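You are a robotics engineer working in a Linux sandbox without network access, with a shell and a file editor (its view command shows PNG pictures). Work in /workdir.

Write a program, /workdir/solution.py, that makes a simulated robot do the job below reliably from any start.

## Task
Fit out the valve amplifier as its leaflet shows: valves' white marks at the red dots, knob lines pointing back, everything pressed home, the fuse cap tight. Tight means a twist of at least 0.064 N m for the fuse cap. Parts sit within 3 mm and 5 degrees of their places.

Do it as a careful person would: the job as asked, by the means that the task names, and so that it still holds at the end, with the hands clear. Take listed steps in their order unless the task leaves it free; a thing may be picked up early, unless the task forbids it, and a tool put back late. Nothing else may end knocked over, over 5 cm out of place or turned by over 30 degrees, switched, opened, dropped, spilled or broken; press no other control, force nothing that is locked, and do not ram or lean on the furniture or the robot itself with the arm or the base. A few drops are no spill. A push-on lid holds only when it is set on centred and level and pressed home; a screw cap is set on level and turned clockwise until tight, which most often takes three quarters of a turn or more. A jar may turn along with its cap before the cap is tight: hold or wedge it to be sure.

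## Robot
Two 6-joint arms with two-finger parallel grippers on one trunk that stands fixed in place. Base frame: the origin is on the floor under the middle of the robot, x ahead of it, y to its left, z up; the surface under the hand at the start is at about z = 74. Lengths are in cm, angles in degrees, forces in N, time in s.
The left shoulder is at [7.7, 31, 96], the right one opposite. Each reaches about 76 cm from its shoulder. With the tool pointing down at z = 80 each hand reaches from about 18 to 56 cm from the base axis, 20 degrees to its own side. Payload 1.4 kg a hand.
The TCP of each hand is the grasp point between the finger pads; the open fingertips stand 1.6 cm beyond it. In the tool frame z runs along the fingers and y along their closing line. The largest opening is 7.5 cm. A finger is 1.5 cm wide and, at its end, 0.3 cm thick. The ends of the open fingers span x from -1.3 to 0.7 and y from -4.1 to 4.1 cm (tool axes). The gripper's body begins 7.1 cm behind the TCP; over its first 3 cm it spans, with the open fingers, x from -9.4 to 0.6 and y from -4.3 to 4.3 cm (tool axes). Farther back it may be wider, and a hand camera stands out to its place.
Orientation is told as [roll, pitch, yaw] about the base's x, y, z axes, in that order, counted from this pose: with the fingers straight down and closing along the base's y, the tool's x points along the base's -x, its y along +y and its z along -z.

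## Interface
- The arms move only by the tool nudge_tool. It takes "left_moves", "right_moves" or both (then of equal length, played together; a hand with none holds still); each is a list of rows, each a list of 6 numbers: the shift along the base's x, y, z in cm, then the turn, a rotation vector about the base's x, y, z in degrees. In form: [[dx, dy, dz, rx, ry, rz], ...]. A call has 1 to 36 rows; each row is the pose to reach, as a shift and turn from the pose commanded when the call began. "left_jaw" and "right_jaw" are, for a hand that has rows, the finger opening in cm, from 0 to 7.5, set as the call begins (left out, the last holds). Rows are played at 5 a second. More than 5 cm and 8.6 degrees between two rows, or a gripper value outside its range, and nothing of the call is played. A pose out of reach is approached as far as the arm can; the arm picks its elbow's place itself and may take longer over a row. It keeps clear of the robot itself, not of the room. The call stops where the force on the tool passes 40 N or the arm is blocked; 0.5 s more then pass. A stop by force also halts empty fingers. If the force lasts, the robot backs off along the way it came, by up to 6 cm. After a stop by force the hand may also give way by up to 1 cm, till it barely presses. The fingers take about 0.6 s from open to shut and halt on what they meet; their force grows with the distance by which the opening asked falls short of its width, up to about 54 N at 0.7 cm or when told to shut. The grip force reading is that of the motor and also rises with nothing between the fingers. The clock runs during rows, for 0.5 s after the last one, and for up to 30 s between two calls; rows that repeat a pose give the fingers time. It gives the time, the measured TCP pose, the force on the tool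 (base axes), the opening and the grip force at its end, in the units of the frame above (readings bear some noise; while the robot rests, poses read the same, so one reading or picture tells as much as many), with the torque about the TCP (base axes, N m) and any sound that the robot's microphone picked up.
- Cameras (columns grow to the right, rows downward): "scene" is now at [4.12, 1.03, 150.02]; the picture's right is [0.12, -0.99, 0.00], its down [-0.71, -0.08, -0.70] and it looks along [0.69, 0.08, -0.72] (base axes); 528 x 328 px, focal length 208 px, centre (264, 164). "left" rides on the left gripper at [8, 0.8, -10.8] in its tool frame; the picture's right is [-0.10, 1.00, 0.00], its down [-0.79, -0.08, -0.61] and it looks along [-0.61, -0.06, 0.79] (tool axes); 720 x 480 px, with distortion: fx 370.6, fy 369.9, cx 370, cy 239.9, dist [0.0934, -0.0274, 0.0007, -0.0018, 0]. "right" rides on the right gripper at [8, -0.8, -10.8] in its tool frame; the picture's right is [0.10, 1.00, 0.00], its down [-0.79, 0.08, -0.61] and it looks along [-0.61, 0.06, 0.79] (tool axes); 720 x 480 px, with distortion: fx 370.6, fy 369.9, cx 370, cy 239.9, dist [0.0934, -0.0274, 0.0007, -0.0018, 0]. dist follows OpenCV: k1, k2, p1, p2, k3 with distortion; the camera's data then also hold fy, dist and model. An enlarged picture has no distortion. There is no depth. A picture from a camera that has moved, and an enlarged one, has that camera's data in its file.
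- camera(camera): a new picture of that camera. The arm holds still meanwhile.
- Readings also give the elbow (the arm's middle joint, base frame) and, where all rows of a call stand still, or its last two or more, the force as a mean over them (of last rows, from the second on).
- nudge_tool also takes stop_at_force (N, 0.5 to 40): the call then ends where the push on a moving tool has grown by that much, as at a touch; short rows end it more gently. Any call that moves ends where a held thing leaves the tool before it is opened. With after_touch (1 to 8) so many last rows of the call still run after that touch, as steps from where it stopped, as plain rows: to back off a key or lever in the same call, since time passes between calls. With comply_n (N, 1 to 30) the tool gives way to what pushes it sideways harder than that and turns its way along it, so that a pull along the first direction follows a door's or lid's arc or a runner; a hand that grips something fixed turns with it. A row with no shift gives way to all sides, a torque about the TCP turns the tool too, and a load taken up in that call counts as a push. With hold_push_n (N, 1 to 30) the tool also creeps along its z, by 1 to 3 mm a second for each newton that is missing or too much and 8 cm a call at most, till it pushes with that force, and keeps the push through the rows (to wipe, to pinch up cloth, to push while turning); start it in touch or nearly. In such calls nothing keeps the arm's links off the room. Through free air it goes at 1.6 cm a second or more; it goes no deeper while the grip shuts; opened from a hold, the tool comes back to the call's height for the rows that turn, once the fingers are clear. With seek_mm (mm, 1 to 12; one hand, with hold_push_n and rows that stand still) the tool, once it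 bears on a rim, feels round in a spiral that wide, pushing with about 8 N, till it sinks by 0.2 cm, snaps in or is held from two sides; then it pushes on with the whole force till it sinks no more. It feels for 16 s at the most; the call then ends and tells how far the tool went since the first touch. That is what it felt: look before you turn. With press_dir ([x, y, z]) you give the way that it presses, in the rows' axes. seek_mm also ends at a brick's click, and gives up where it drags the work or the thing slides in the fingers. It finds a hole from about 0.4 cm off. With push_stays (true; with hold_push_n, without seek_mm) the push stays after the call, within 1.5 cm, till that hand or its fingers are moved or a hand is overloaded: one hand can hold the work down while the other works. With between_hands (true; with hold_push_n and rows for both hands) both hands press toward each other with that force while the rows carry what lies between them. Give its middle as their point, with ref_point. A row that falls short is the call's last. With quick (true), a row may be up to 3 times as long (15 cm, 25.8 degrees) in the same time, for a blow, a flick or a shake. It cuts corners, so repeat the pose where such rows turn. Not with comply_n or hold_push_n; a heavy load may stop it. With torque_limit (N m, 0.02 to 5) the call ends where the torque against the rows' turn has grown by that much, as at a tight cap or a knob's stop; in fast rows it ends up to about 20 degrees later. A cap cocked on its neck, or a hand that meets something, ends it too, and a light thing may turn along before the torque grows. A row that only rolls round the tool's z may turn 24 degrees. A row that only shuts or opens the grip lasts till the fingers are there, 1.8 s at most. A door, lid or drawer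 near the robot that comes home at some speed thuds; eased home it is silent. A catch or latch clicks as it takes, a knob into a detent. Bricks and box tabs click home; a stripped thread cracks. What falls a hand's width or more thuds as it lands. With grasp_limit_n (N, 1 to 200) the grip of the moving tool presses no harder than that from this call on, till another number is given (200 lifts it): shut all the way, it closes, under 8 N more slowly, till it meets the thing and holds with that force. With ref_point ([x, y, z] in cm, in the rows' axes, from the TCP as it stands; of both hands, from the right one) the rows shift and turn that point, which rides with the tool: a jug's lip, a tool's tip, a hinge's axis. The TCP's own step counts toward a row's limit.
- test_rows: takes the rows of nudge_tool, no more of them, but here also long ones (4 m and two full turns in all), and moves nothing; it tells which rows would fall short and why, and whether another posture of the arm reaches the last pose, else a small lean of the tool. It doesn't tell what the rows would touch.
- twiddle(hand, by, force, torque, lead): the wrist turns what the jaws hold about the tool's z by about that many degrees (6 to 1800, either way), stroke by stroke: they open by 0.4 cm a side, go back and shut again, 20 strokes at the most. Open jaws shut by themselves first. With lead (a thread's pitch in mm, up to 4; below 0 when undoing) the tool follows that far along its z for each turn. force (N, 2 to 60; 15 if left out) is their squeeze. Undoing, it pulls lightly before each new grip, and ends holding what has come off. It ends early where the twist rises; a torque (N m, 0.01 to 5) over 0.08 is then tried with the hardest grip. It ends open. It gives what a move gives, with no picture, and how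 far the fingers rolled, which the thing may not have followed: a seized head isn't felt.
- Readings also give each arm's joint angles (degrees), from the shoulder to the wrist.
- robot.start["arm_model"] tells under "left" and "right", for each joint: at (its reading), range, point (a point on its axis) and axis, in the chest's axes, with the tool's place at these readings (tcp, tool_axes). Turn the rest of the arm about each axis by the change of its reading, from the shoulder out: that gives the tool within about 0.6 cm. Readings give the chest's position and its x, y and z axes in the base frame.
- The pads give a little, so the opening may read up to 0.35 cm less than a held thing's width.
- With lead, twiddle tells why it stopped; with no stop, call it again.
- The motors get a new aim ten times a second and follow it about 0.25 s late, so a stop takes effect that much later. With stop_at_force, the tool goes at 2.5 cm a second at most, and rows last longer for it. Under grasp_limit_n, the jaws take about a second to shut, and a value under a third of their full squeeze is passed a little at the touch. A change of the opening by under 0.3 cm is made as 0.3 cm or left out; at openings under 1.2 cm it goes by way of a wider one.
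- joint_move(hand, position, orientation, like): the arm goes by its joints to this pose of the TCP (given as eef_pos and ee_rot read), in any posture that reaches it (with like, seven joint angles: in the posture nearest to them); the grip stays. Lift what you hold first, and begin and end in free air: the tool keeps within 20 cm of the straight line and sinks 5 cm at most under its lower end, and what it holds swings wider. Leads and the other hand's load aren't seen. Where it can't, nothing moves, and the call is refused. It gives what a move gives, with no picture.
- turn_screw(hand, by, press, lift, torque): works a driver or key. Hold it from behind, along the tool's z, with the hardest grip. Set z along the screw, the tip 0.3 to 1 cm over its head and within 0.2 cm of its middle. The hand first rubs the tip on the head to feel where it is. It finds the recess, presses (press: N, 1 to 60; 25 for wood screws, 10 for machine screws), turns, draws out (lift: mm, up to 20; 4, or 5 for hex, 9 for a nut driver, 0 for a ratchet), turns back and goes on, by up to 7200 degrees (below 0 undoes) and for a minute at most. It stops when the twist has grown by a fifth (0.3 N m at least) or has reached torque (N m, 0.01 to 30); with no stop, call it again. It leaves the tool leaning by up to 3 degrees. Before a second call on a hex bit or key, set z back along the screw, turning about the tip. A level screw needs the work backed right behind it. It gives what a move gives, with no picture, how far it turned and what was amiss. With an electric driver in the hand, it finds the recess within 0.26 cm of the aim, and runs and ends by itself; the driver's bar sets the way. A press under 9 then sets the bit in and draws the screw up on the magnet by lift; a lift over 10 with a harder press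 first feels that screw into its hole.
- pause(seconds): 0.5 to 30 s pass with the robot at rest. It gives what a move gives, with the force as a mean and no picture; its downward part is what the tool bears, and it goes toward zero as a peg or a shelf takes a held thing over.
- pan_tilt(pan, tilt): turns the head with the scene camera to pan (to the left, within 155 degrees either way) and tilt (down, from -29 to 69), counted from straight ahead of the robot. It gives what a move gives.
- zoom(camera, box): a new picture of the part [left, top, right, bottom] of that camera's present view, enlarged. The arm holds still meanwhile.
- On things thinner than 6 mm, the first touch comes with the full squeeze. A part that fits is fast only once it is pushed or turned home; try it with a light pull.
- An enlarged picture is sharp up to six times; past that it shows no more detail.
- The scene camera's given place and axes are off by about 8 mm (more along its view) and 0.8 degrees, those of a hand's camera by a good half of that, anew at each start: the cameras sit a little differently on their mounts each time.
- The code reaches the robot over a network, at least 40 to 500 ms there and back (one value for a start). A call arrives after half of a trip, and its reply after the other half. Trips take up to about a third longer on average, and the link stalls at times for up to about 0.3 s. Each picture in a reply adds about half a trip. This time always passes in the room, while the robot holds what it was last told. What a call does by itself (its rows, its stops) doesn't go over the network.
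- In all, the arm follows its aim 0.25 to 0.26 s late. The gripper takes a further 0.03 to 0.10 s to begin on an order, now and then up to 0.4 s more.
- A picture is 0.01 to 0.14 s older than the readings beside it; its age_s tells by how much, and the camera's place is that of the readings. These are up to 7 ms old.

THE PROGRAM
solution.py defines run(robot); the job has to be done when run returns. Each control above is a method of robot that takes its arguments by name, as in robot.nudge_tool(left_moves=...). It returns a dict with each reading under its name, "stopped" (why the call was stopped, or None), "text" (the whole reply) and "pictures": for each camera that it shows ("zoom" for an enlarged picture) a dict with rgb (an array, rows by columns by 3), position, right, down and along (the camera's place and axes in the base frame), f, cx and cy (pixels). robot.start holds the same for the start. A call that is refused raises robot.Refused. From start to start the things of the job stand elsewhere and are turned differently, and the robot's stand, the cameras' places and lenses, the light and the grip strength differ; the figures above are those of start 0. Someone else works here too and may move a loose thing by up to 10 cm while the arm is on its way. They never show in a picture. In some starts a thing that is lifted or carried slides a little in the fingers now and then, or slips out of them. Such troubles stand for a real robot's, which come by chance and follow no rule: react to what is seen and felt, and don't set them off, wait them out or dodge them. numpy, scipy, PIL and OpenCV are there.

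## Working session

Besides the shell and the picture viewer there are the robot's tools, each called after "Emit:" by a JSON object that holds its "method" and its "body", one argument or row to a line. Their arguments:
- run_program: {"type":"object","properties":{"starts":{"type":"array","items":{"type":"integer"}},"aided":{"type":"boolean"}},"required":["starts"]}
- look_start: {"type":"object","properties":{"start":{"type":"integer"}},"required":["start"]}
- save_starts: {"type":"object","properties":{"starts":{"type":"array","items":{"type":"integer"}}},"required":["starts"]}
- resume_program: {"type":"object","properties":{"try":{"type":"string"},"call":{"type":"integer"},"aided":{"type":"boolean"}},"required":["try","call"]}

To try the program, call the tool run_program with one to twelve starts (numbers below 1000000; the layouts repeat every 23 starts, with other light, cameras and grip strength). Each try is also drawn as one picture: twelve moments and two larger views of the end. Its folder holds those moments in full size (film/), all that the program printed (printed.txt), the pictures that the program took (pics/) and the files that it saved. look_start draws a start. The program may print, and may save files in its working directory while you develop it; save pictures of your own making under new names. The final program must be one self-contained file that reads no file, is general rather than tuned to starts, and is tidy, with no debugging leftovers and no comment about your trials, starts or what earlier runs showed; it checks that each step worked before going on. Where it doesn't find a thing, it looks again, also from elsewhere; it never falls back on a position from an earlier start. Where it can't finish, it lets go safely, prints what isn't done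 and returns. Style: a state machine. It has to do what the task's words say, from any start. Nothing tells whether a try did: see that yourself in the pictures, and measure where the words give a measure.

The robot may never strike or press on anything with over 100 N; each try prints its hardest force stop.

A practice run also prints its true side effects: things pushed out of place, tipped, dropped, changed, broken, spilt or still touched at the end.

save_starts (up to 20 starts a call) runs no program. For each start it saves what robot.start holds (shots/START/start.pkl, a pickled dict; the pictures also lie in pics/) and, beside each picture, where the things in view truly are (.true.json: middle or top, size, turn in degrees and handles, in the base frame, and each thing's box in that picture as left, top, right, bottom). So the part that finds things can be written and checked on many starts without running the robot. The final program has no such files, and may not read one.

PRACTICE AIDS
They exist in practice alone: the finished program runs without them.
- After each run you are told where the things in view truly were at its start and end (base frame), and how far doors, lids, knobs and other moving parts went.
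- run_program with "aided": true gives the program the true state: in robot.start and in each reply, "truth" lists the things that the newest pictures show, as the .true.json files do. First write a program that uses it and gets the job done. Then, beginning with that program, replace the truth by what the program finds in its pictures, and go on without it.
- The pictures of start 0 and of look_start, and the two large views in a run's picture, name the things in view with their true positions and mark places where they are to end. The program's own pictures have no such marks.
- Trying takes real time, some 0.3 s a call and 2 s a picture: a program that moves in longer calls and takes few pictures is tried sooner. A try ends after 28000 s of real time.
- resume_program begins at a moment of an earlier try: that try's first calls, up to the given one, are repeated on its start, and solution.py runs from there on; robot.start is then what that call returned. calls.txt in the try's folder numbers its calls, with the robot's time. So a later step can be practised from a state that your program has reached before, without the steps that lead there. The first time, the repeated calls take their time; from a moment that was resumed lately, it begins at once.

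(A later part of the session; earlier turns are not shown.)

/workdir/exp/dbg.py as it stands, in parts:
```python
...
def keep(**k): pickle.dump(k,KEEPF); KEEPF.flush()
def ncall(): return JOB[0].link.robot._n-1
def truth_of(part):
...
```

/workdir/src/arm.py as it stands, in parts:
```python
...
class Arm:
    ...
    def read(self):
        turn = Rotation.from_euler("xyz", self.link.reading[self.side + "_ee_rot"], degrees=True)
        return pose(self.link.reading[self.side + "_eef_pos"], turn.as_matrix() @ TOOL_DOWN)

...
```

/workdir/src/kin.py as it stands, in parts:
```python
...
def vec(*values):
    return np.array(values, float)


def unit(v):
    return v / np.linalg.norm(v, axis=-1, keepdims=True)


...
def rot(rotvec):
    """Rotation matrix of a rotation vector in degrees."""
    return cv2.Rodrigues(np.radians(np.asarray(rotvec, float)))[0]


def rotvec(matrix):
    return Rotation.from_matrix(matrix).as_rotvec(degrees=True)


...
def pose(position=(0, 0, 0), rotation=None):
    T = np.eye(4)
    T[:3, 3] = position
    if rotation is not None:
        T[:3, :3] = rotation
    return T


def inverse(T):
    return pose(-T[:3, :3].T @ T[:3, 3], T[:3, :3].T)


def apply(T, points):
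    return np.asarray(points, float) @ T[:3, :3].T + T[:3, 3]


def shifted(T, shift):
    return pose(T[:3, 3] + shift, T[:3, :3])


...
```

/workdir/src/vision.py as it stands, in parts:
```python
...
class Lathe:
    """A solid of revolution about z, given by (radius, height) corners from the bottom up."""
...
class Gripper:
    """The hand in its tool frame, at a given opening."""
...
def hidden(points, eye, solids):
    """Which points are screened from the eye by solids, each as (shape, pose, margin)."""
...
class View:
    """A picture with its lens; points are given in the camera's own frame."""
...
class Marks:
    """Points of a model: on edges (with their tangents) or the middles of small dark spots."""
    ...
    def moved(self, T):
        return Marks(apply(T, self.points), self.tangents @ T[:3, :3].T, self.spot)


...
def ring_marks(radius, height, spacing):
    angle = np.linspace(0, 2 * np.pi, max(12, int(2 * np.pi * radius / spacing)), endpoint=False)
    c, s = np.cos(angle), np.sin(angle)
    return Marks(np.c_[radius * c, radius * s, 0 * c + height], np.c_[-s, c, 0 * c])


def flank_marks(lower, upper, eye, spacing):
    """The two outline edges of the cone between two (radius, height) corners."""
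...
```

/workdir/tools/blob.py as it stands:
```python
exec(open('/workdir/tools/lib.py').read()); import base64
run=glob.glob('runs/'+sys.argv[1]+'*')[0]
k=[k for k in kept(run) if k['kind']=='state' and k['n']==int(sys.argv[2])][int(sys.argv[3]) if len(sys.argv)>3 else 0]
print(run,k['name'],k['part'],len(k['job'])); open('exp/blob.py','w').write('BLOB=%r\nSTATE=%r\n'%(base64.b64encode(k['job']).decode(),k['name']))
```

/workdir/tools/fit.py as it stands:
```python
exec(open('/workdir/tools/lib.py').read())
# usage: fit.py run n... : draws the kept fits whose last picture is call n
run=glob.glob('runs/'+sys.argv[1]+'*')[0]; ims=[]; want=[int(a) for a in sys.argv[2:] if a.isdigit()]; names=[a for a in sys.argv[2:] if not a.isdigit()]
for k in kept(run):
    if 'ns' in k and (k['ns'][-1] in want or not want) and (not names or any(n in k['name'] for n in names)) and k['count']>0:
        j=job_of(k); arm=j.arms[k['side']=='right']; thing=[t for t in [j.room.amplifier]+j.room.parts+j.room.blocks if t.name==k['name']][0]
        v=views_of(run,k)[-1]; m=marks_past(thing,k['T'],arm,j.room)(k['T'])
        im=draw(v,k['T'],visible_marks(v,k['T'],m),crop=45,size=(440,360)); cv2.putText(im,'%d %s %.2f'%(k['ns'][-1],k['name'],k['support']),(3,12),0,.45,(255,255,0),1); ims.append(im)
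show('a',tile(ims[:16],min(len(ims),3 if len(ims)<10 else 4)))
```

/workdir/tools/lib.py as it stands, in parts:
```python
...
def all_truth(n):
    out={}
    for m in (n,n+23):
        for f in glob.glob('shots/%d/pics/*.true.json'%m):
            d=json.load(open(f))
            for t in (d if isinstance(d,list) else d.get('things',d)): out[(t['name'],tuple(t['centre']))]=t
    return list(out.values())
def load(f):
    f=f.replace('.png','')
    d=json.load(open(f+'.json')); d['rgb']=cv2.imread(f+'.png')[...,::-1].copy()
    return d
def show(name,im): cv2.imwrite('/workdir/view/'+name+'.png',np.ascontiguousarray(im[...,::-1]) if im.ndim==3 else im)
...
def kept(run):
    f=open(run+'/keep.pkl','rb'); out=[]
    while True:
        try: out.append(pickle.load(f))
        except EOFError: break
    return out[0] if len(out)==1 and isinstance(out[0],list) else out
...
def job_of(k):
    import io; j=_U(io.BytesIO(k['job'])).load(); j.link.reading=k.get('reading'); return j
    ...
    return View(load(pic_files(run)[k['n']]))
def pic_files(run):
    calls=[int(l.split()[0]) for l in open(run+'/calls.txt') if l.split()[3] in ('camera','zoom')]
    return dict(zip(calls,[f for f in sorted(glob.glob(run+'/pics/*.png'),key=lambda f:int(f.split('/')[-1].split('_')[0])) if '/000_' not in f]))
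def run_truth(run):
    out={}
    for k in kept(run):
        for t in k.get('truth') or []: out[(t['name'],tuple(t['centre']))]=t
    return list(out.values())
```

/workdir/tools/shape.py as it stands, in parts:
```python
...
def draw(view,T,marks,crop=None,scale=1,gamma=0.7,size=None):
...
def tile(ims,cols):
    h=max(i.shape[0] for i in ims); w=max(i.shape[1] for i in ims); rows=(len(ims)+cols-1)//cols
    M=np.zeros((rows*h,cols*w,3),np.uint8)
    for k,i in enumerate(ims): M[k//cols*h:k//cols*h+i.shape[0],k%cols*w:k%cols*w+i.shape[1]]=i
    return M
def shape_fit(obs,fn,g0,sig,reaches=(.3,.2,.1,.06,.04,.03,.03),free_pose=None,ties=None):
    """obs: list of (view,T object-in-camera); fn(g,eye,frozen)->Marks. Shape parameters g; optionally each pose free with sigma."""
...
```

```bash
cd /workdir && python3 - <<'E'
s=open('exp/dbg.py').read()
s=s.replace("def ncall(): return JOB[0].link.robot._n-1","def ncall(): return JOB[0].link.robot._n-1+globals().get('OFFSET',0)")
open('exp/dbg.py','w').write(s)
s=open('tools/blob.py').read()
s=s.replace("'BLOB=%r\\nSTATE=%r\\n'%(base64.b64encode(k['job']).decode(),k['name'])","'BLOB=%r\\nSTATE=%r\\nOFFSET=%d\\n'%(base64.b64encode(k['job']).decode(),k['name'],k['n']+OFF.get(run[5:8],0))")
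open('tools/blob.py','w').write(s)
s=open('tools/lib.py').read()
a=s.index('def pic_files'); b=s.index('def run_truth')
s=s[:a]+'''OFF={'021':113}
def pic_files(run):
    calls=[int(l.split()[0])-OFF.get(run[5:8],0) for l in open(run+'/calls.txt') if l.split()[3] in ('camera','zoom')]
    fs=[f for f in sorted(glob.glob(run+'/pics/*.png'),key=lambda f:int(f.split('/')[-1].split('_')[0])) if '/000_' not in f]
    return dict(zip(calls[::-1],fs[::-1]))
'''+s[b:]
open('tools/lib.py','w').write(s)
E
python3 tools/fit.py 021 126 130 133 138 139 143 144 147 159 && sed -n '/grasp fuse/,/#152/p' runs/021_start0/log.txt | cut -c1-220
```

```text
[133] grasp fuse t=397 cpu=28 
   #134 nudge8 t=401 p=[54.12 24.62 77.78] tr=[ 0.16  0.44  0.26 -0.54  0.06  0.45] Fz=1 Mz=-0.05 o=0.54/13.9 T(54.8, 24.8, 76.0)/0/2 
[134] lift fuse t=401 cpu=28 
   #135 nudge8 t=404 off=[ 6.38 30.93 -3.76 -0.05  0.25 14.92] tr=[ 0.2  -0.93 -0.53  0.42  0.1   0.35] Fz=-1 Mz=-0.02 o=0.54/13.5 T(54.6, 24.8, 77.9)/0/2 
   #136 nudge4 t=406 off=[ 6.33 30.97 -0.95  0.26  0.24 15.06] tr=[ 0.17 -0.82 -0.65  0.38  0.09  0.29] Fz=-2 Mz=-0.02 o=0.54/13.8 T(54.6, 24.8, 80.7)/0/2 
[136] carry fuse t=406 cpu=28 
   #137 nudge17 t=412 off=[ 0.07  0.09  4.53 -0.58 -0.46 -0.15] tr=[ 0.2   1.11 -1.51  1.15  0.29  0.24] Fz=-1 Mz=0.01 o=0.54/13.7 T(48.2, -6.3, 85.8)/-15/1 
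  #138 sight amplifier 0.84/122 dtool=[-0.07  0.21 -0.31  0.75  0.07 -0.03]  off=[-0.    0.35  4.21  0.16 -0.39 -0.19] 0.8s
  #139 held fuse 0.87/138 dtool=[0. 0. 0. 0. 0. 0.] dheld=[ 0.01 -0.04  0.08 -1.01 -1.39  0.04] off=[ 0.01  0.31  4.29 -0.85 -1.77 -0.15] 0.1s
[139] align fuse t=412 cpu=31 
   #140 nudge5 t=416 off=[-0.16  0.08  1.69  0.25  0.21 -0.4 ] tr=[ 0.17  0.84 -0.59  0.26 -0.17  0.59] Fz=0 Mz=-0.03 o=0.54/13.5 T(48.2, -6.4, 83.0)/-15/2 
   #141 nudge1 t=417 off=[ 0.13 -0.16  1.8  -0.3  -0.02  0.31] tr=[ 0.19  0.24  0.42 -0.5   0.32  0.32] Fz=0 Mz=-0.01 o=0.54/13.1 T(48.4, -6.7, 83.1)/-15/2 
   #142 nudge1 t=418 off=[-0.02  0.07  1.75  0.25  0.22  0.1 ] tr=[ 0.14  0.28  0.23  0.09  0.13 -0.2 ] Fz=1 Mz=0.02 o=0.54/13.2 T(48.2, -6.5, 83.0)/-15/2 
  #143 sight amplifier 0.83/132 dtool=[ 0.01  0.06 -0.1   0.02  0.01  0.28]  off=[-0.01  0.13  1.65  0.27  0.23  0.38] 0.1s
  #144 held fuse 0.93/159 dtool=[0. 0. 0. 0. 0. 0.] dheld=[-0.17  0.12  0.02 -1.52 -1.69 -0.06] off=[-0.18  0.25  1.68 -1.25 -1.46  0.32] 0.1s
   #145 nudge1 t=420 off=[-0.08 -0.02  1.93 -0.2   0.02 -0.03] tr=[ 0.08  0.49 -0.    0.08 -0.09 -0.34] Fz=-0 Mz=0.01 o=0.54/13.3 T(48.4, -6.7, 83.2)/-15/4 
   #146 nudge1 t=421 off=[-0.06  0.02  1.96  0.02 -0.12 -0.09] tr=[ 0.02  0.39  0.06 -0.34  0.14 -0.14] Fz=0 Mz=-0.08 o=0.54/13.4 T(48.4, -6.7, 83.2)/-15/4 
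  #147 sight amplifier 0.84/126 dtool=[ 0.06  0.04  0.02  0.06 -0.18  0.09]  off=[ 0.    0.07  1.98  0.08 -0.31 -0.01] 0.1s
[147] insert fuse t=421 cpu=32 
   #148 nudge5 t=424 off=[ 0.35 -0.02  1.63 -0.55 -0.62  0.2 ] tr=[ 0.03  1.39  0.57 -0.33 -0.29  0.27] Fz=2 Mz=-0.01 o=0.54/13.3 T(48.6, -6.9, 83.0)/-15/4 
   #149 nudge4 t=425 off=[ 0.25 -0.09  1.65 -0.67 -0.79 -0.  ] tr=[ 0.1   2.31  0.63  1.11 -0.08  0.1 ] Fz=7 Mz=-0.01 o=0.54/13.2 T(48.6, -6.9, 83.0)/-15/3 
   #150 nudge5 t=427 off=[ 0.19 -0.16  1.57 -0.54 -0.75 -0.05] tr=[-0.03  3.26  1.55  2.13 -0.29  0.07] Fz=9 Mz=-0.01 o=0.54/13.7 T(48.6, -6.9, 83.0)/-15/4 
  #151 height 1.61 read 1.57 at 6.0 N T(48.6, -6.9, 83.0)/-15/4
   #152 nudge4 t=430 off=[ 0.26 -0.17  1.75 -0.77 -1.09 -0.06] tr=[ 0.03  0.47 -0.59  0.52 -0.04  0.06] Fz=2 Mz=0.0 o=0.54/12.9 T(48.6, -6.9, 83.0)/-16/4 
```

View /workdir/view/a.png

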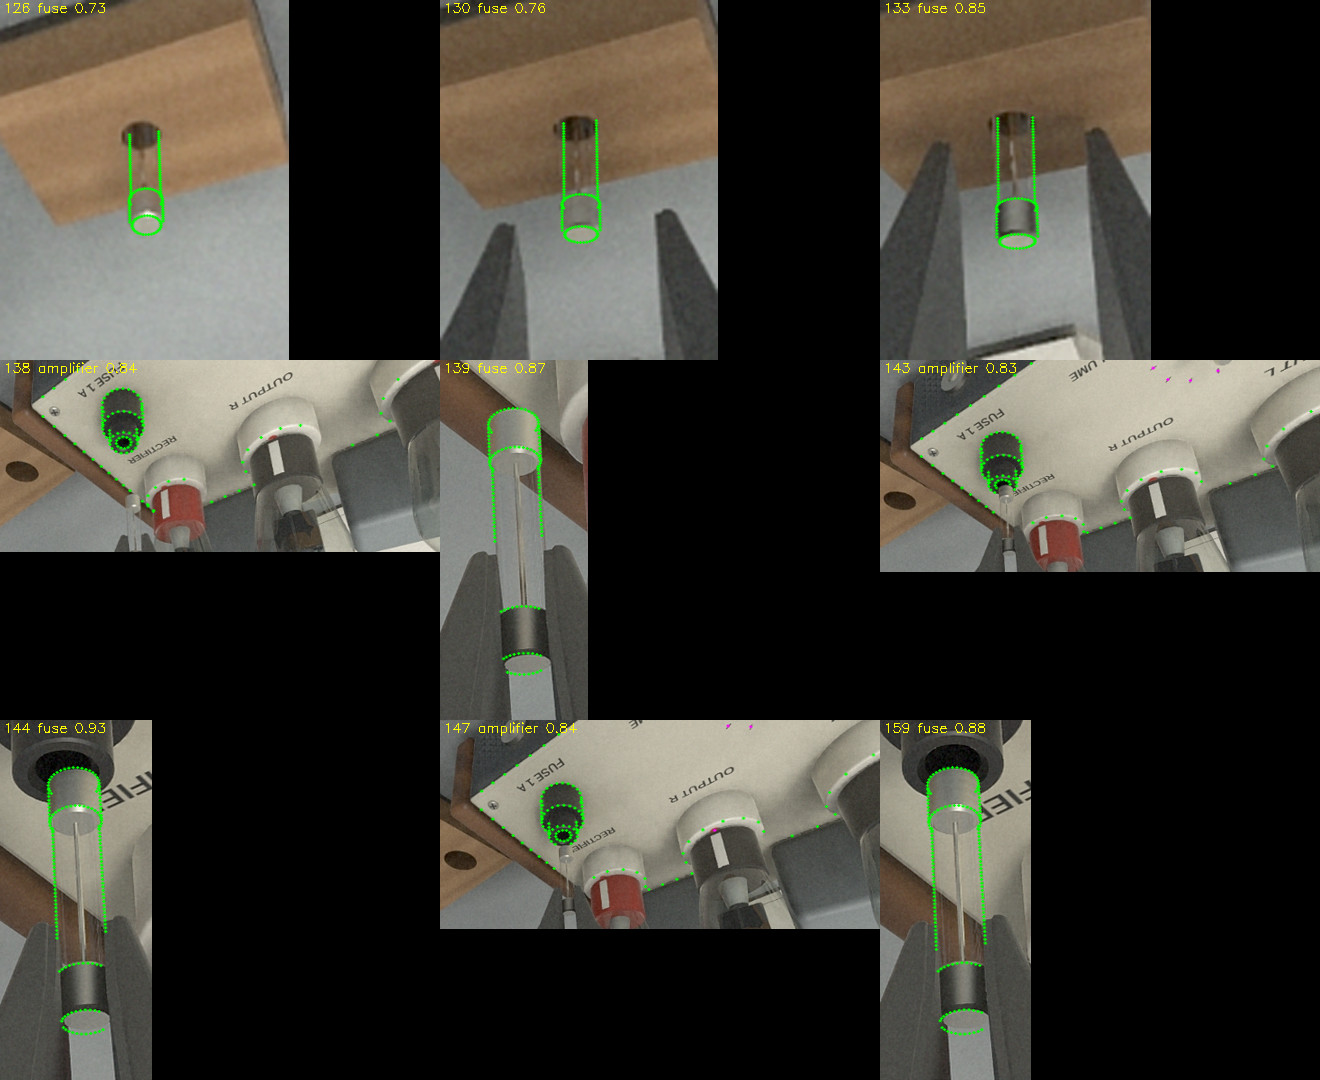

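```bash
cd /workdir && cat tools/shape.py tools/parts2.py && python3 - <<'E'
exec(open('/workdir/tools/lib.py').read())
seen={}
for n in (0,1,2,3):
    for t in all_truth(n): seen.setdefault(t['name'],t)
for k,t in seen.items():
    if 'key' not in k: print({a:b for a,b in t.items() if a not in('box',)})
E
```

```text
import sys; sys.path.insert(0,'/workdir/tools')
from common import *
exec(open('/workdir/src/vision.py').read())
def draw(view,T,marks,crop=None,scale=1,gamma=0.7,size=None):
    uv=view.project(apply(T,marks.points))
    im=(255*(view.rgb/255)**gamma).astype(np.uint8)
    x0=y0=0
    if crop is not None and len(uv):
        lo=np.maximum(uv.min(0)-crop,0).astype(int); hi=(uv.max(0)+crop).astype(int); x0,y0=lo
        im=im[y0:hi[1],x0:hi[0]]
    if im.size==0: return np.zeros((10,10,3),np.uint8)
    if size: scale=min(size[0]/im.shape[1],size[1]/im.shape[0])
    im=cv2.resize(im,None,fx=scale,fy=scale,interpolation=cv2.INTER_CUBIC)
    for (u,v),s in zip(uv,marks.spot):
        cv2.circle(im,(int(((u-x0+.5)*scale-.5)*16),int(((v-y0+.5)*scale-.5)*16)),14,(0,255,0) if s==0 else (255,0,255),-1,cv2.LINE_AA,4)
    return im
def tile(ims,cols):
    h=max(i.shape[0] for i in ims); w=max(i.shape[1] for i in ims); rows=(len(ims)+cols-1)//cols
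    M=np.zeros((rows*h,cols*w,3),np.uint8)
    for k,i in enumerate(ims): M[k//cols*h:k//cols*h+i.shape[0],k%cols*w:k%cols*w+i.shape[1]]=i
    return M
def shape_fit(obs,fn,g0,sig,reaches=(.3,.2,.1,.06,.04,.03,.03),free_pose=None,ties=None):
    """obs: list of (view,T object-in-camera); fn(g,eye,frozen)->Marks. Shape parameters g; optionally each pose free with sigma."""
    g0=np.array(g0,float); g=g0.copy(); Ts=[T for _,T in obs]; T0=list(Ts); n=len(g)
    for reach in reaches:
        H=np.zeros((n+6*len(obs),)*2); b=np.zeros(len(H)); H[:n,:n]=np.diag(1/np.array(sig,float)**2); b[:n]=-H[:n,:n]@(g-g0); stats=[]
        for k,(v,_) in enumerate(obs):
            T=Ts[k]; eye=inverse(T)[:3,3]; sl=np.s_[n+6*k:n+6*k+6]
            s=np.array(free_pose if free_pose is not None else [1e-5]*6); H[sl,sl]+=np.diag(1/s**2); b[sl]-=own_step(T,T0[k])/s**2
            m,vis=fn(g,eye,T,k)
            vis=vis&v.contains(v.project(apply(T,m.points)))
            if vis.sum()<3: stats.append(0); continue
            mm=m[vis]; found,nrm,w=find_edges(v,T,mm,reach)
            px,slopes=pixel_slopes(v,T,mm.points); miss=((found-px)*nrm).sum(1)
            J=np.zeros((len(mm),len(H))); J[:,sl]=np.einsum('nk,nkp->np',nrm,slopes)
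            for i in range(n):
                gg=g.copy(); gg[i]+=1e-4; m2,_=fn(gg,eye,T,None)
                if len(m2)==len(m): J[:,i]=((v.project(apply(T,m2.points[vis]))-px)*nrm).sum(1)/1e-4
            noise=np.maximum(.35*reach*v.focal[0]/apply(T,mm.points)[:,2],.6); w=w/(1+(miss/noise)**2)**2/noise**2
            H+=J.T@(J*w[:,None]); b+=J.T@(w*miss); stats.append(round(float((np.abs(miss)<1.5*noise).mean()),2))
        d=np.linalg.solve(H,b); g+=d[:n]; Ts=[nudged(T,d[n+6*k:n+6*k+6]) for k,T in enumerate(Ts)]
    return g,np.sqrt(np.diag(np.linalg.inv(H)))[:n],Ts,stats
import sys; sys.path.insert(0,'/workdir/tools')
from shape import *
P='/workdir/runs/005_start0/pics/'
def lathe_marks(profile,rings,flanks,eye,sp):
    m=Marks()
    for i in rings: m+=ring_marks(1.0,0,sp).moved(np.diag([profile[i][0],profile[i][0],1,1])).moved(pose((0,0,profile[i][1])))
    for i in flanks:
        f=flank_marks(profile[i],profile[i+1],eye,1e9)
        (r1,z1),(r2,z2)=profile[i],profile[i+1]
        for p,t in zip(f.points,f.tangents):
            L=np.hypot(r2-r1,z2-z1); m+=Marks(p+t*L*np.linspace(-.42,.42,12)[:,None],t)
    return m
def fit(name,xyz,prof,g0,sig,rings,flanks,px,extra=None,reaches=(.2,.12,.08,.05,.03,.02,.02,.015),sp=.1):
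    v=View(load(P+name)); T=inverse(v.pose)@pose(xyz)
    top=apply(T,(0,0,prof(g0)[-1][1])); d=v.rays([px])[0]*np.linalg.norm(top); T=shifted(T,d-top)
    def fn(g,eye,T,k):
        pr=prof(g); m=lathe_marks(pr,rings,flanks,eye,sp)
        if extra: m+=extra(g)
        return m,(~hidden(m.points,eye,[(Lathe(pr),np.eye(4),-.03)]) if k is not None else None)
    g,s,Ts,st=shape_fit([(v,T)],fn,g0,sig,reaches=reaches,free_pose=(1,1,1,2,2,.01))
    print(name,g,s,st,own_step(Ts[0],T)); m,vis=fn(g,inverse(Ts[0])[:3,3],Ts[0],0)
    return draw(v,Ts[0],m[vis],crop=40,size=(520,520))
ims=[fit('013_zoom',(57.2,-35.2,74),lambda g:[(g[0],0),(g[0],g[1]),(g[2],g[1]+.05),(g[3],g[5]-.1),(g[4],g[5])],(1.05,.35,1.0,.88,.82,1.87),(.001,.1,.1,.1,.1,.001),(0,4),(0,2),(293,338)),
 fit('044_zoom',(36.9,15.9,74),lambda g:[(g[0],0),(g[0],g[1]),(g[2],g[1]+.05),(g[3],g[5]-.1),(g[4],g[5])],(1.45,.35,1.35,1.25,1.17,1.87),(.001,.1,.1,.1,.1,.001),(0,4),(0,2),(403,270)),
 fit('040_zoom',(41.5,24.3,74),lambda g:[(g[0],0),(g[0],g[2]-.08),(g[1],g[2])],(.98,.9,2.2),(.1,.1,.001),(0,2),(0,),(385,268)),
 fit('058_zoom',(62.6,26.3,74),lambda g:[(g[0],0),(g[0],g[2]-.08),(g[1],g[2])],(2,1.93,9.6,.75),(.001,.1,.2,.1),(0,2),(0,),(387,366),extra=lambda g:ring_marks(1,0,.2).moved(np.diag([g[3],g[3],1,1])).moved(pose((0,0,g[2]))),reaches=(.4,.3,.2,.1,.06,.04,.04)),
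 fit('037_zoom',(54.7,24.8,74.4),lambda g:[(g[3],1.2),(g[3],g[1]),(g[0],g[1]),(g[0],3.2-.05),(g[2],3.2)],(.3,2.6,.26,.28,.36),(.001,.1,.05,.05,.1),(2,4),(0,2),(374,312),extra=lambda g:ring_marks(1,0,.3).moved(np.diag([g[4],g[4],1,1])).moved(pose((0,0,1.2))),reaches=(.1,.08,.05,.03,.02,.02),sp=.25)]
show('p',tile(ims,3))
{'name': 'small driver valve', 'centre': [44.7, -25.1, 79.0], 'size': [2.9, 2.9, 8.8], 'yaw': -37.0, 'tilt': 0, 'foot_top_z': [74.6, 83.4]}
{'name': 'black output valve', 'centre': [43.7, -18.0, 79.9], 'size': [3.8, 3.8, 10.7], 'yaw': -52.0, 'tilt': 0, 'foot_top_z': [74.6, 85.3]}
{'name': 'red rectifier valve', 'centre': [50.8, -17.0, 79.6], 'size': [3.8, 3.8, 10.1], 'yaw': -102.0, 'tilt': 0, 'foot_top_z': [74.6, 84.7]}
{'name': 'valve shield', 'centre': [62.6, 26.3, 78.8], 'size': [4.0, 4.0, 9.6], 'yaw': -112.0, 'tilt': 0, 'foot_top_z': [74.0, 83.6]}
{'name': 'fuse cap', 'centre': [41.5, 24.3, 75.1], 'size': [2.0, 2.0, 2.2], 'yaw': -111.0, 'tilt': 0, 'foot_top_z': [74.0, 76.2]}
{'name': 'large knob', 'centre': [36.9, 15.9, 74.9], 'size': [2.9, 2.9, 1.9], 'yaw': -51.0, 'tilt': 0, 'foot_top_z': [74.0, 75.9]}
{'name': 'small knob', 'centre': [57.2, -35.2, 74.9], 'size': [2.1, 2.1, 1.9], 'yaw': -96.0, 'tilt': 0, 'foot_top_z': [74.0, 75.9]}
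{'name': 'fuse block', 'centre': [54.7, 24.8, 74.8], 'size': [5.0, 3.6, 1.6], 'yaw': -90.0, 'tilt': 0, 'foot_top_z': [74.0, 75.6]}
{'name': 'valve block', 'centre': [47.8, -21.1, 75.0], 'size': [12.5, 12.5, 2.0], 'yaw': -82.0, 'tilt': 0, 'foot_top_z': [74.0, 76.0]}
{'name': 'glass fuse', 'centre': [51.3, 20.5, 76.0], 'size': [0.6, 0.6, 3.2], 'yaw': -62.0, 'tilt': 0, 'foot_top_z': [74.4, 77.6]}
```

```bash
cd /workdir && python3 tools/fit.py 021 60 66 72 78 91 92 120 121 124 && sed -n '/#91 sight/,/#125/p' runs/021_start0/log.txt | grep "^   #" | cut -c1-200
```

```text
   #93 nudge1 t=342 off=[-0.06  0.05  2.18  0.1   0.01  0.05] tr=[-0.07 -0.73 -0.34 -0.52  0.28 -0.01] Fz=-2 Mz=-0.03 o=4.0/32.2 T(54.0, 10.8, 85.9)/-26/0 
   #94 nudge1 t=343 off=[ 0.07 -0.11  2.27 -0.12 -0.25 -0.17] tr=[-0.11 -0.57 -0.21 -0.47 -0.08  0.07] Fz=-1 Mz=0.01 o=4.0/31.9 T(54.1, 10.8, 86.0)/-26/0 
   #95 nudge1 t=344 off=[-0.03  0.02  2.23  0.08 -0.09 -0.05] tr=[-0.06 -0.4  -0.27  0.17  0.25  0.05] Fz=-1 Mz=0.01 o=4.0/32.5 T(54.0, 10.8, 85.9)/-26/0 
   #97 nudge4 t=346 off=[ 0.16 -0.05  1.94 -0.28 -0.22  0.1 ] tr=[ 0.05  1.09  0.93 -0.93 -0.16  0.15] Fz=4 Mz=-0.03 o=4.0/31.9 T(54.2, 10.7, 85.7)/-26/0 
   #98 nudge5 t=348 off=[ 0.15 -0.11  1.88 -0.22 -0.33  0.05] tr=[-0.02  1.56  1.61  0.72 -0.21 -0.1 ] Fz=6 Mz=0.0 o=4.0/32.5 T(54.2, 10.7, 85.7)/-26/0 
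   #99 nudge5 t=350 off=[ 0.18 -0.17  1.8  -0.32 -0.42 -0.1 ] tr=[-0.02  2.61  2.15  2.79 -0.29  0.01] Fz=8 Mz=0.02 o=4.0/32.3 T(54.2, 10.7, 85.7)/-26/1 
   #101 nudge5 t=353 off=[ 0.32 -0.18  1.95 -0.28 -0.63  0.05] tr=[-0.03 -0.03  0.33 -0.13 -0.21 -0.09] Fz=-1 Mz=0.0 o=4.0/32.2 T(54.2, 10.7, 85.7)/-26/1 
   #102 nudge2 t=354 off=[ 0.35 -0.15  1.97 -0.31 -0.73  0.05] tr=[ 0.04  0.07 -0.12  0.15  0.    0.04] Fz=0 Mz=-0.03 o=4.0/32.1 T(54.3, 10.7, 85.7)/-26/1 
   #103 nudge1 t=355 off=[-0.02  0.11  2.05  0.04  0.11 -0.03] tr=[ 0.11 -0.97 -0.63  0.7  -0.17 -0.09] Fz=-2 Mz=0.04 o=4.0/31.9 T(53.9, 10.9, 85.7)/-26/2 
   #104 nudge1 t=356 off=[-0.21 -0.05  2.41  0.19  0.39 -0.27] tr=[ 0.03 -1.22 -0.37  0.03  0.25  0.27] Fz=-2 Mz=-0.05 o=4.0/32.1 T(53.8, 10.9, 86.1)/-26/2 
   #105 nudge1 t=357 off=[ 0.03  0.14  2.5   0.5  -0.08  0.32] tr=[ 0.05 -0.98 -0.22 -0.28  0.01  0.3 ] Fz=-0 Mz=-0.01 o=4.0/32.3 T(54.0, 11.0, 86.2)/-26/2 
   #106 nudge1 t=358 off=[-0.04  0.06  2.48  0.14  0.2   0.13] tr=[ 0.17 -0.83 -0.08 -0.38 -0.02  0.26] Fz=-1 Mz=0.03 o=4.0/32.3 T(53.9, 10.9, 86.2)/-26/2 
   #109 nudge1 t=361 off=[ 0.11 -0.12  2.61 -0.11 -0.16 -0.16] tr=[ 0.2  -1.09  0.67 -0.76  0.29 -0.05] Fz=0 Mz=0.03 o=4.0/32.6 T(54.1, 10.7, 86.3)/-26/0 
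   #110 nudge1 t=362 off=[-0.09  0.18  2.43  0.37  0.15  0.24] tr=[ 0.18 -0.83  0.26  0.19  0.09 -0.17] Fz=-2 Mz=-0.03 o=4.0/32.0 T(54.0, 10.9, 86.1)/-26/0 
   #111 nudge1 t=363 off=[-0.07 -0.06  2.46  0.03  0.11 -0.2 ] tr=[ 0.1  -0.7   0.26 -0.27 -0.04  0.01] Fz=-0 Mz=0.01 o=4.0/32.3 T(54.0, 10.8, 86.2)/-26/0 
   #113 nudge5 t=366 off=[-0.22  0.07  1.23  0.08  0.5  -0.03] tr=[ 0.19  0.7   0.24 -0.63  0.28  0.23] Fz=1 Mz=0.0 o=4.0/32.1 T(53.9, 10.8, 85.0)/-26/1 
   #114 nudge4 t=367 off=[-0.37  0.09  0.81  0.16  0.9  -0.03] tr=[ 0.03  0.81  0.88  1.06 -0.02 -0.07] Fz=1 Mz=-0.02 o=4.0/32.2 T(53.8, 10.8, 84.6)/-26/1 
   #115 nudge5 t=369 off=[-0.51  0.13  0.32  0.23  1.19 -0.03] tr=[ 0.03  1.55  1.14  3.41 -0.2  -0.1 ] Fz=2 Mz=-0.05 o=4.0/32.4 T(53.8, 10.8, 84.1)/-26/0 
   #117 nudge11 t=373 off=[-1.14  0.24 -0.42  0.4   1.97 -0.34] tr=[-0.04  8.3   4.89 12.78 -1.25  0.03] Fz=23 Mz=-0.02 o=4.0/32.4 T(53.8, 10.8, 84.0)/-26/0  heard: snap
   #118 nudge10 t=376 off=[-0.32  0.05  0.27 -0.03  0.43  0.  ] tr=[ 0.03  0.28  0.53  0.75 -0.38 -0.12] Fz=1 Mz=-0.01 o=4.0/32.3 T(53.8, 10.8, 84.0)/-26/0 
   #119 nudge2 t=377 off=[-0.27  0.1   0.29 -0.05  0.33  0.  ] tr=[ 0.07  0.05 -0.08  0.14  0.03  0.07] Fz=0 Mz=-0.03 o=4.0/32.4 T(53.8, 10.8, 84.0)/-26/0 
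   #122 nudge4 t=380 off=[-0.28  0.01  0.36 -0.07  0.28 -0.13] tr=[ 0.03  0.07 -0.09  0.12 -0.    0.03] Fz=0 Mz=-0.02 o=4.79/0.1 T(53.8, 10.8, 84.0)/-26/0 
   #123 nudge7 t=383 p=[53.38 11.12 91.75] tr=[ 0.04 -0.71 -0.72  0.32 -0.11 -0.08] Fz=-1 Mz=0.01 o=4.79/0.1 T(53.8, 10.8, 84.0)/-26/0 
   #125 nudge8 t=388 p=[50.95 25.8  84.32] tr=[-0.1   0.65  0.25 -0.1  -0.2  -0.48] Fz=1 Mz=0.05 o=2.02/0.1 T(54.7, 24.8, 76.0)/0/0 
```

View /workdir/view/a.png

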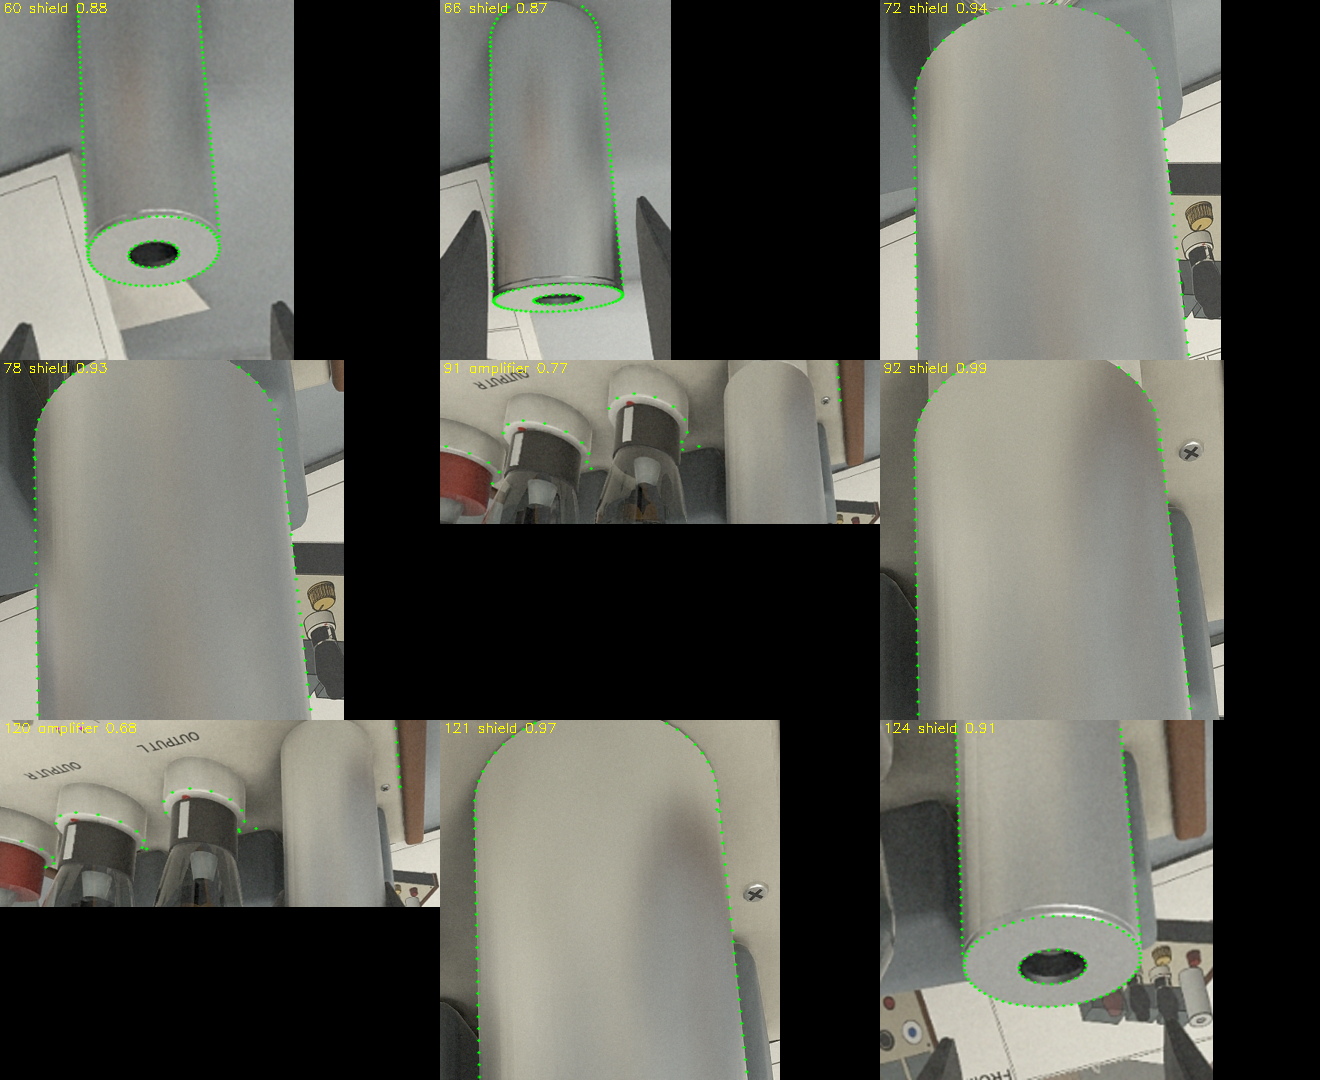

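```bash
cd /workdir && python3 - <<'E'
exec(open('/workdir/tools/lib.py').read())
run='runs/021_start0'; f=pic_files(run); ims=[]
for n in (139,144,174,205):
    v=View(load(f[n])); im=(255*(v.rgb/255)**.7).astype(np.uint8); print(im.shape,v.focal)
    h,w=im.shape[:2]; ims.append(cv2.resize(im[:,w//2-90:w//2+90],None,fx=1.8,fy=1.8,interpolation=cv2.INTER_CUBIC))
show('a',tile(ims,4))
E
```

```text
(482, 720, 3) [1179.7 1179.7]
(482, 720, 3) [1185.5 1185.5]
(482, 720, 3) [1171.2 1171.2]
(482, 720, 3) [1114.6 1114.6]
```

View /workdir/view/a.png

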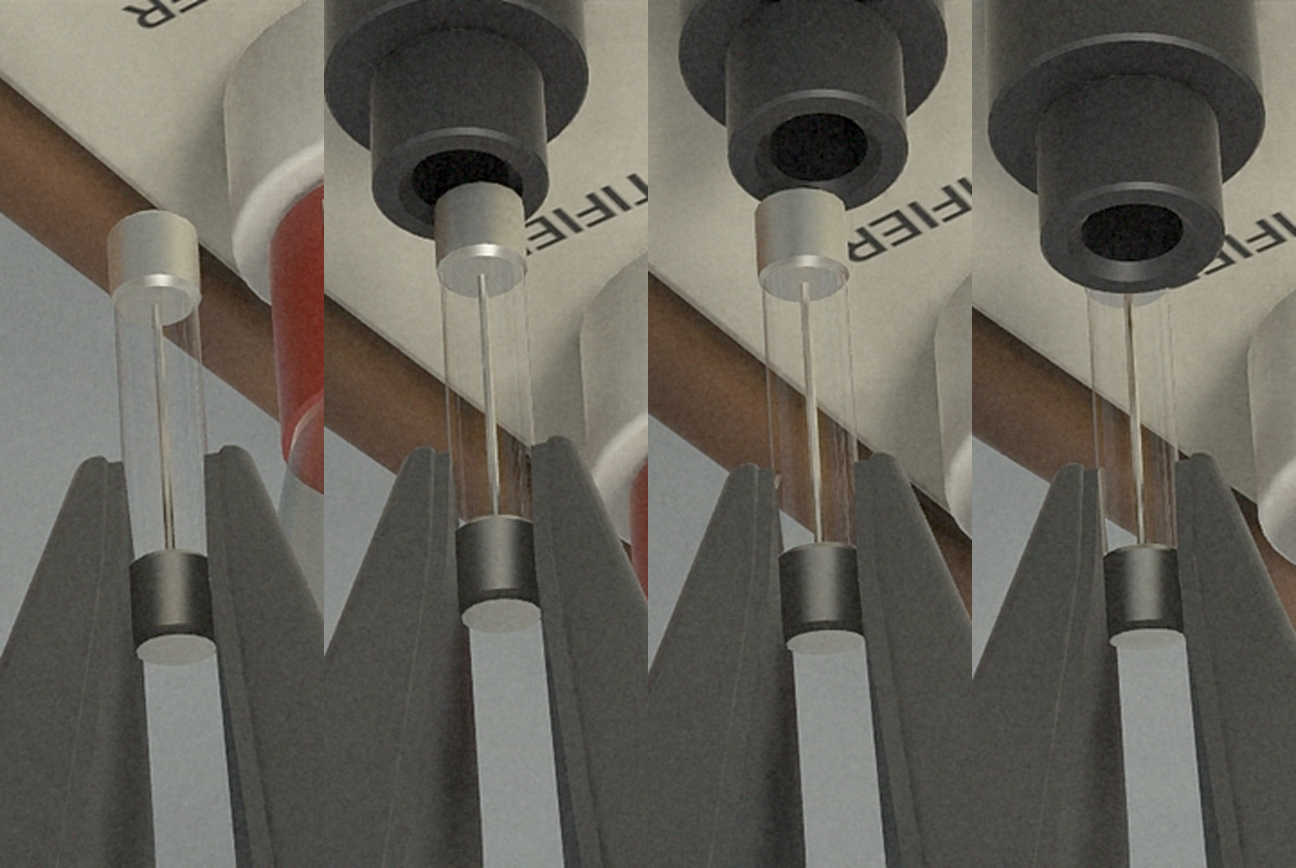

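```bash
cd /workdir && cat > tools/cal_fuse.py <<'E'
exec(open('/workdir/tools/lib.py').read())
run='runs/021_start0'; K=[k for k in kept(run) if 'ns' in k]; f=pic_files(run)
obs=[]; hands=[]
for k in K:
    if k['kind']=='held' and k['name']=='fuse' and k['ns'][-1]<200:
        a=[x for x in K if x['ns'][-1]==k['ns'][-1]-1][0]; j=job_of(k); arm=j.arms[0]
        t=[t for t in k['reading']['truth'] if t['name']=='glass fuse'][0]
        c=apply(a['T'],vec(*t['centre'])-vec(53.85,2.05,73.95)); T=k['T']; T=shifted(T,c-apply(T,(0,0,1.6)))
        print(k['ns'],t['centre'],t['tilt'],'fit-truth in amp',a['T'][:3,:3].T@(apply(k['T'],(0,0,1.6))-c))
        obs.append((View(load(f[k['ns'][-1]])),k['T'],c)); hands.append((Gripper(arm.opening),arm.mount))
def fn(g,eye,T,k):
    r,L,c,gl,H=g; m=Marks()
    for rr,z in ((r,c),(r-c,L),(r,H-L+c),(r-c,H)): m+=ring_marks(1,0,.2).moved(np.diag([rr,rr,1,1])).moved(pose((0,0,z)))
    for rr,z1,z2 in ((r,.08,.45),(gl,.8,2.4),(r,2.75,3.1)):
        fm=flank_marks((rr,z1),(rr,z2),eye,1e9)
        for p,t in zip(fm.points,fm.tangents): m+=Marks(p+t*(z2-z1)*np.linspace(-.5,.5,10)[:,None],t)
    if k is None: return m,None
    body=Lathe([(r-c,0),(r,c),(r,L-c),(r-c,L),(.01,L),(.01,H-L),(r-c,H-L),(r,H-L+c),(r,H-c),(r-c,H)])
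    return m,~hidden(m.points,eye,[(body,np.eye(4),-.02),(hands[k][0],inverse(hands[k][1]@T),-.02)])
g,s,Ts,st=shape_fit([(v,T) for v,T,c in obs],fn,(.3,.55,.035,.28,3.2),(.001,.1,.03,.05,.3),reaches=(.06,.04,.03,.02,.015,.015,.012,.012),free_pose=(.5,.5,.5,5,5,.01))
print('%.4f '*5%tuple(g),s,st); ims=[]
for i,((v,_,c),T) in enumerate(zip(obs,Ts)):
    p=apply(T,(0,0,g[4]/2)); a=[x for x in K if x['ns'][-1]==[138,143,158,173,193][i]][0]
    print('scale %.3f'%(np.linalg.norm(c)/np.linalg.norm(p)),rotvec(a['T'][:3,:3].T@T[:3,:3]))
    m,vis=fn(g,inverse(T)[:3,3],T,i); ims.append(draw(v,T,m[vis],crop=20,size=(260,900)))
show('a',tile(ims,5))
E
python3 tools/cal_fuse.py
```

```text
[139] [48.2, -6.3, 85.8] 1 fit-truth in amp [-0.24  0.2   0.16]
[144] [48.2, -6.5, 83.0] 2 fit-truth in amp [-0.42  0.34  0.35]
[159] [48.3, -6.7, 83.0] 5 fit-truth in amp [-0.55  0.41  0.44]
[174] [48.4, -6.9, 83.1] 11 fit-truth in amp [-0.47  0.35  0.39]
[194] [48.7, -6.9, 83.2] 11 fit-truth in amp [-0.75  0.56  0.44]
0.3003 0.5296 0.0314 0.2702 3.0953  [0.   0.   0.   0.   0.02] [0.59, 0.68, 0.69, 0.73, 0.73]
scale 1.063 [-0.91 -2.13 -0.15]
scale 1.062 [-0.2   0.01  0.33]
scale 1.067 [ 1.56  2.23 -0.14]
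scale 1.056 [ 2.98  4.86 -0.19]
scale 1.073 [ 3.73  5.51 -0.02]
```

View /workdir/view/a.png

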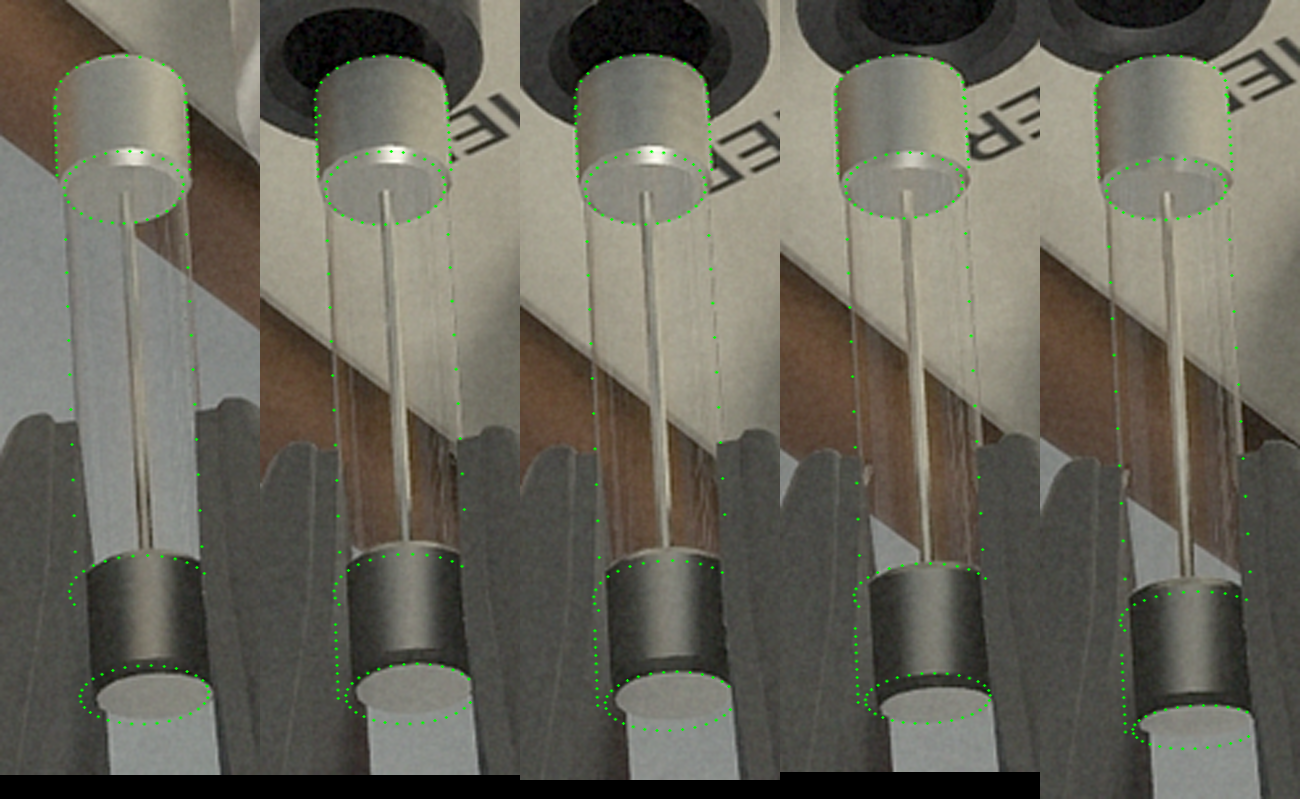

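```bash
cd /workdir && python3 - <<'E'
s=open('tools/cal_fuse.py').read()
s=s.replace("obs.append((View(load(f[k['ns'][-1]])),k['T'],c))","""a_=k['T']; b0=apply(a_,(0,0,0)); b1=apply(a_,(0,0,3.2)); rb=unit(b0); rt=unit(b1)
        from scipy.optimize import least_squares
        o=least_squares(lambda d:np.r_[((d[0]*rb+d[1]*rt)/2-c),10*(np.linalg.norm(d[0]*rb-d[1]*rt)-3.2)],[np.linalg.norm(b0)*1.05,np.linalg.norm(b1)*1.02]).x
        z=unit(o[1]*rt-o[0]*rb); ax=np.cross(a_[:3,2],z); T=pose(o[0]*rb,rot(np.degrees(ax))@a_[:3,:3]); print('   init tilt',rotvec(a['T'][:3,:3].T@T[:3,:3]))
        obs.append((View(load(f[k['ns'][-1]])),T,c))""")
s=s.replace("r,L,c,gl,H=g","r,L,c,gl,H,ct,L2=g").replace("((r,c),(r-c,L),(r,H-L+c),(r-c,H))","((r,c),(r-c,L),(r,H-L2),(ct,H))")
s=s.replace("inverse(hands[k][1]@T),-.02)","inverse(hands[k][1]@T),.07)")
s=s.replace("(.3,.55,.035,.28,3.2),(.001,.1,.03,.05,.3)","(.3175,.58,.035,.285,3.2,.28,.55),(.001,.1,.03,.05,.001,.05,.1)").replace("'%.4f '*5","'%.4f '*7")
open('tools/cal_fuse.py','w').write(s)
E
python3 tools/cal_fuse.py
```

```text
[139] [48.2, -6.3, 85.8] 1 fit-truth in amp [-0.24  0.2   0.16]
   init tilt [ 0.45  0.14 -0.14]
[144] [48.2, -6.5, 83.0] 2 fit-truth in amp [-0.42  0.34  0.35]
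   init tilt [0.92 1.86 0.33]
[159] [48.3, -6.7, 83.0] 5 fit-truth in amp [-0.55  0.41  0.44]
   init tilt [ 2.85  4.25 -0.14]
[174] [48.4, -6.9, 83.1] 11 fit-truth in amp [-0.47  0.35  0.39]
   init tilt [ 3.47  6.37 -0.19]
[194] [48.7, -6.9, 83.2] 11 fit-truth in amp [-0.75  0.56  0.44]
   init tilt [ 5.39  8.44 -0.02]
0.3168 0.6133 0.0563 0.2919 3.2001 0.2632 0.5561  [0.   0.   0.   0.   0.   0.01 0.  ] [0.88, 0.92, 0.89, 0.72, 0.72]
scale 1.000 [ 0.73  1.78 -0.14]
scale 0.995 [1.66 3.03 0.32]
scale 0.999 [ 3.54  5.26 -0.14]
scale 1.009 [ 4.23  7.63 -0.19]
scale 1.009 [ 6.12  8.95 -0.05]
```

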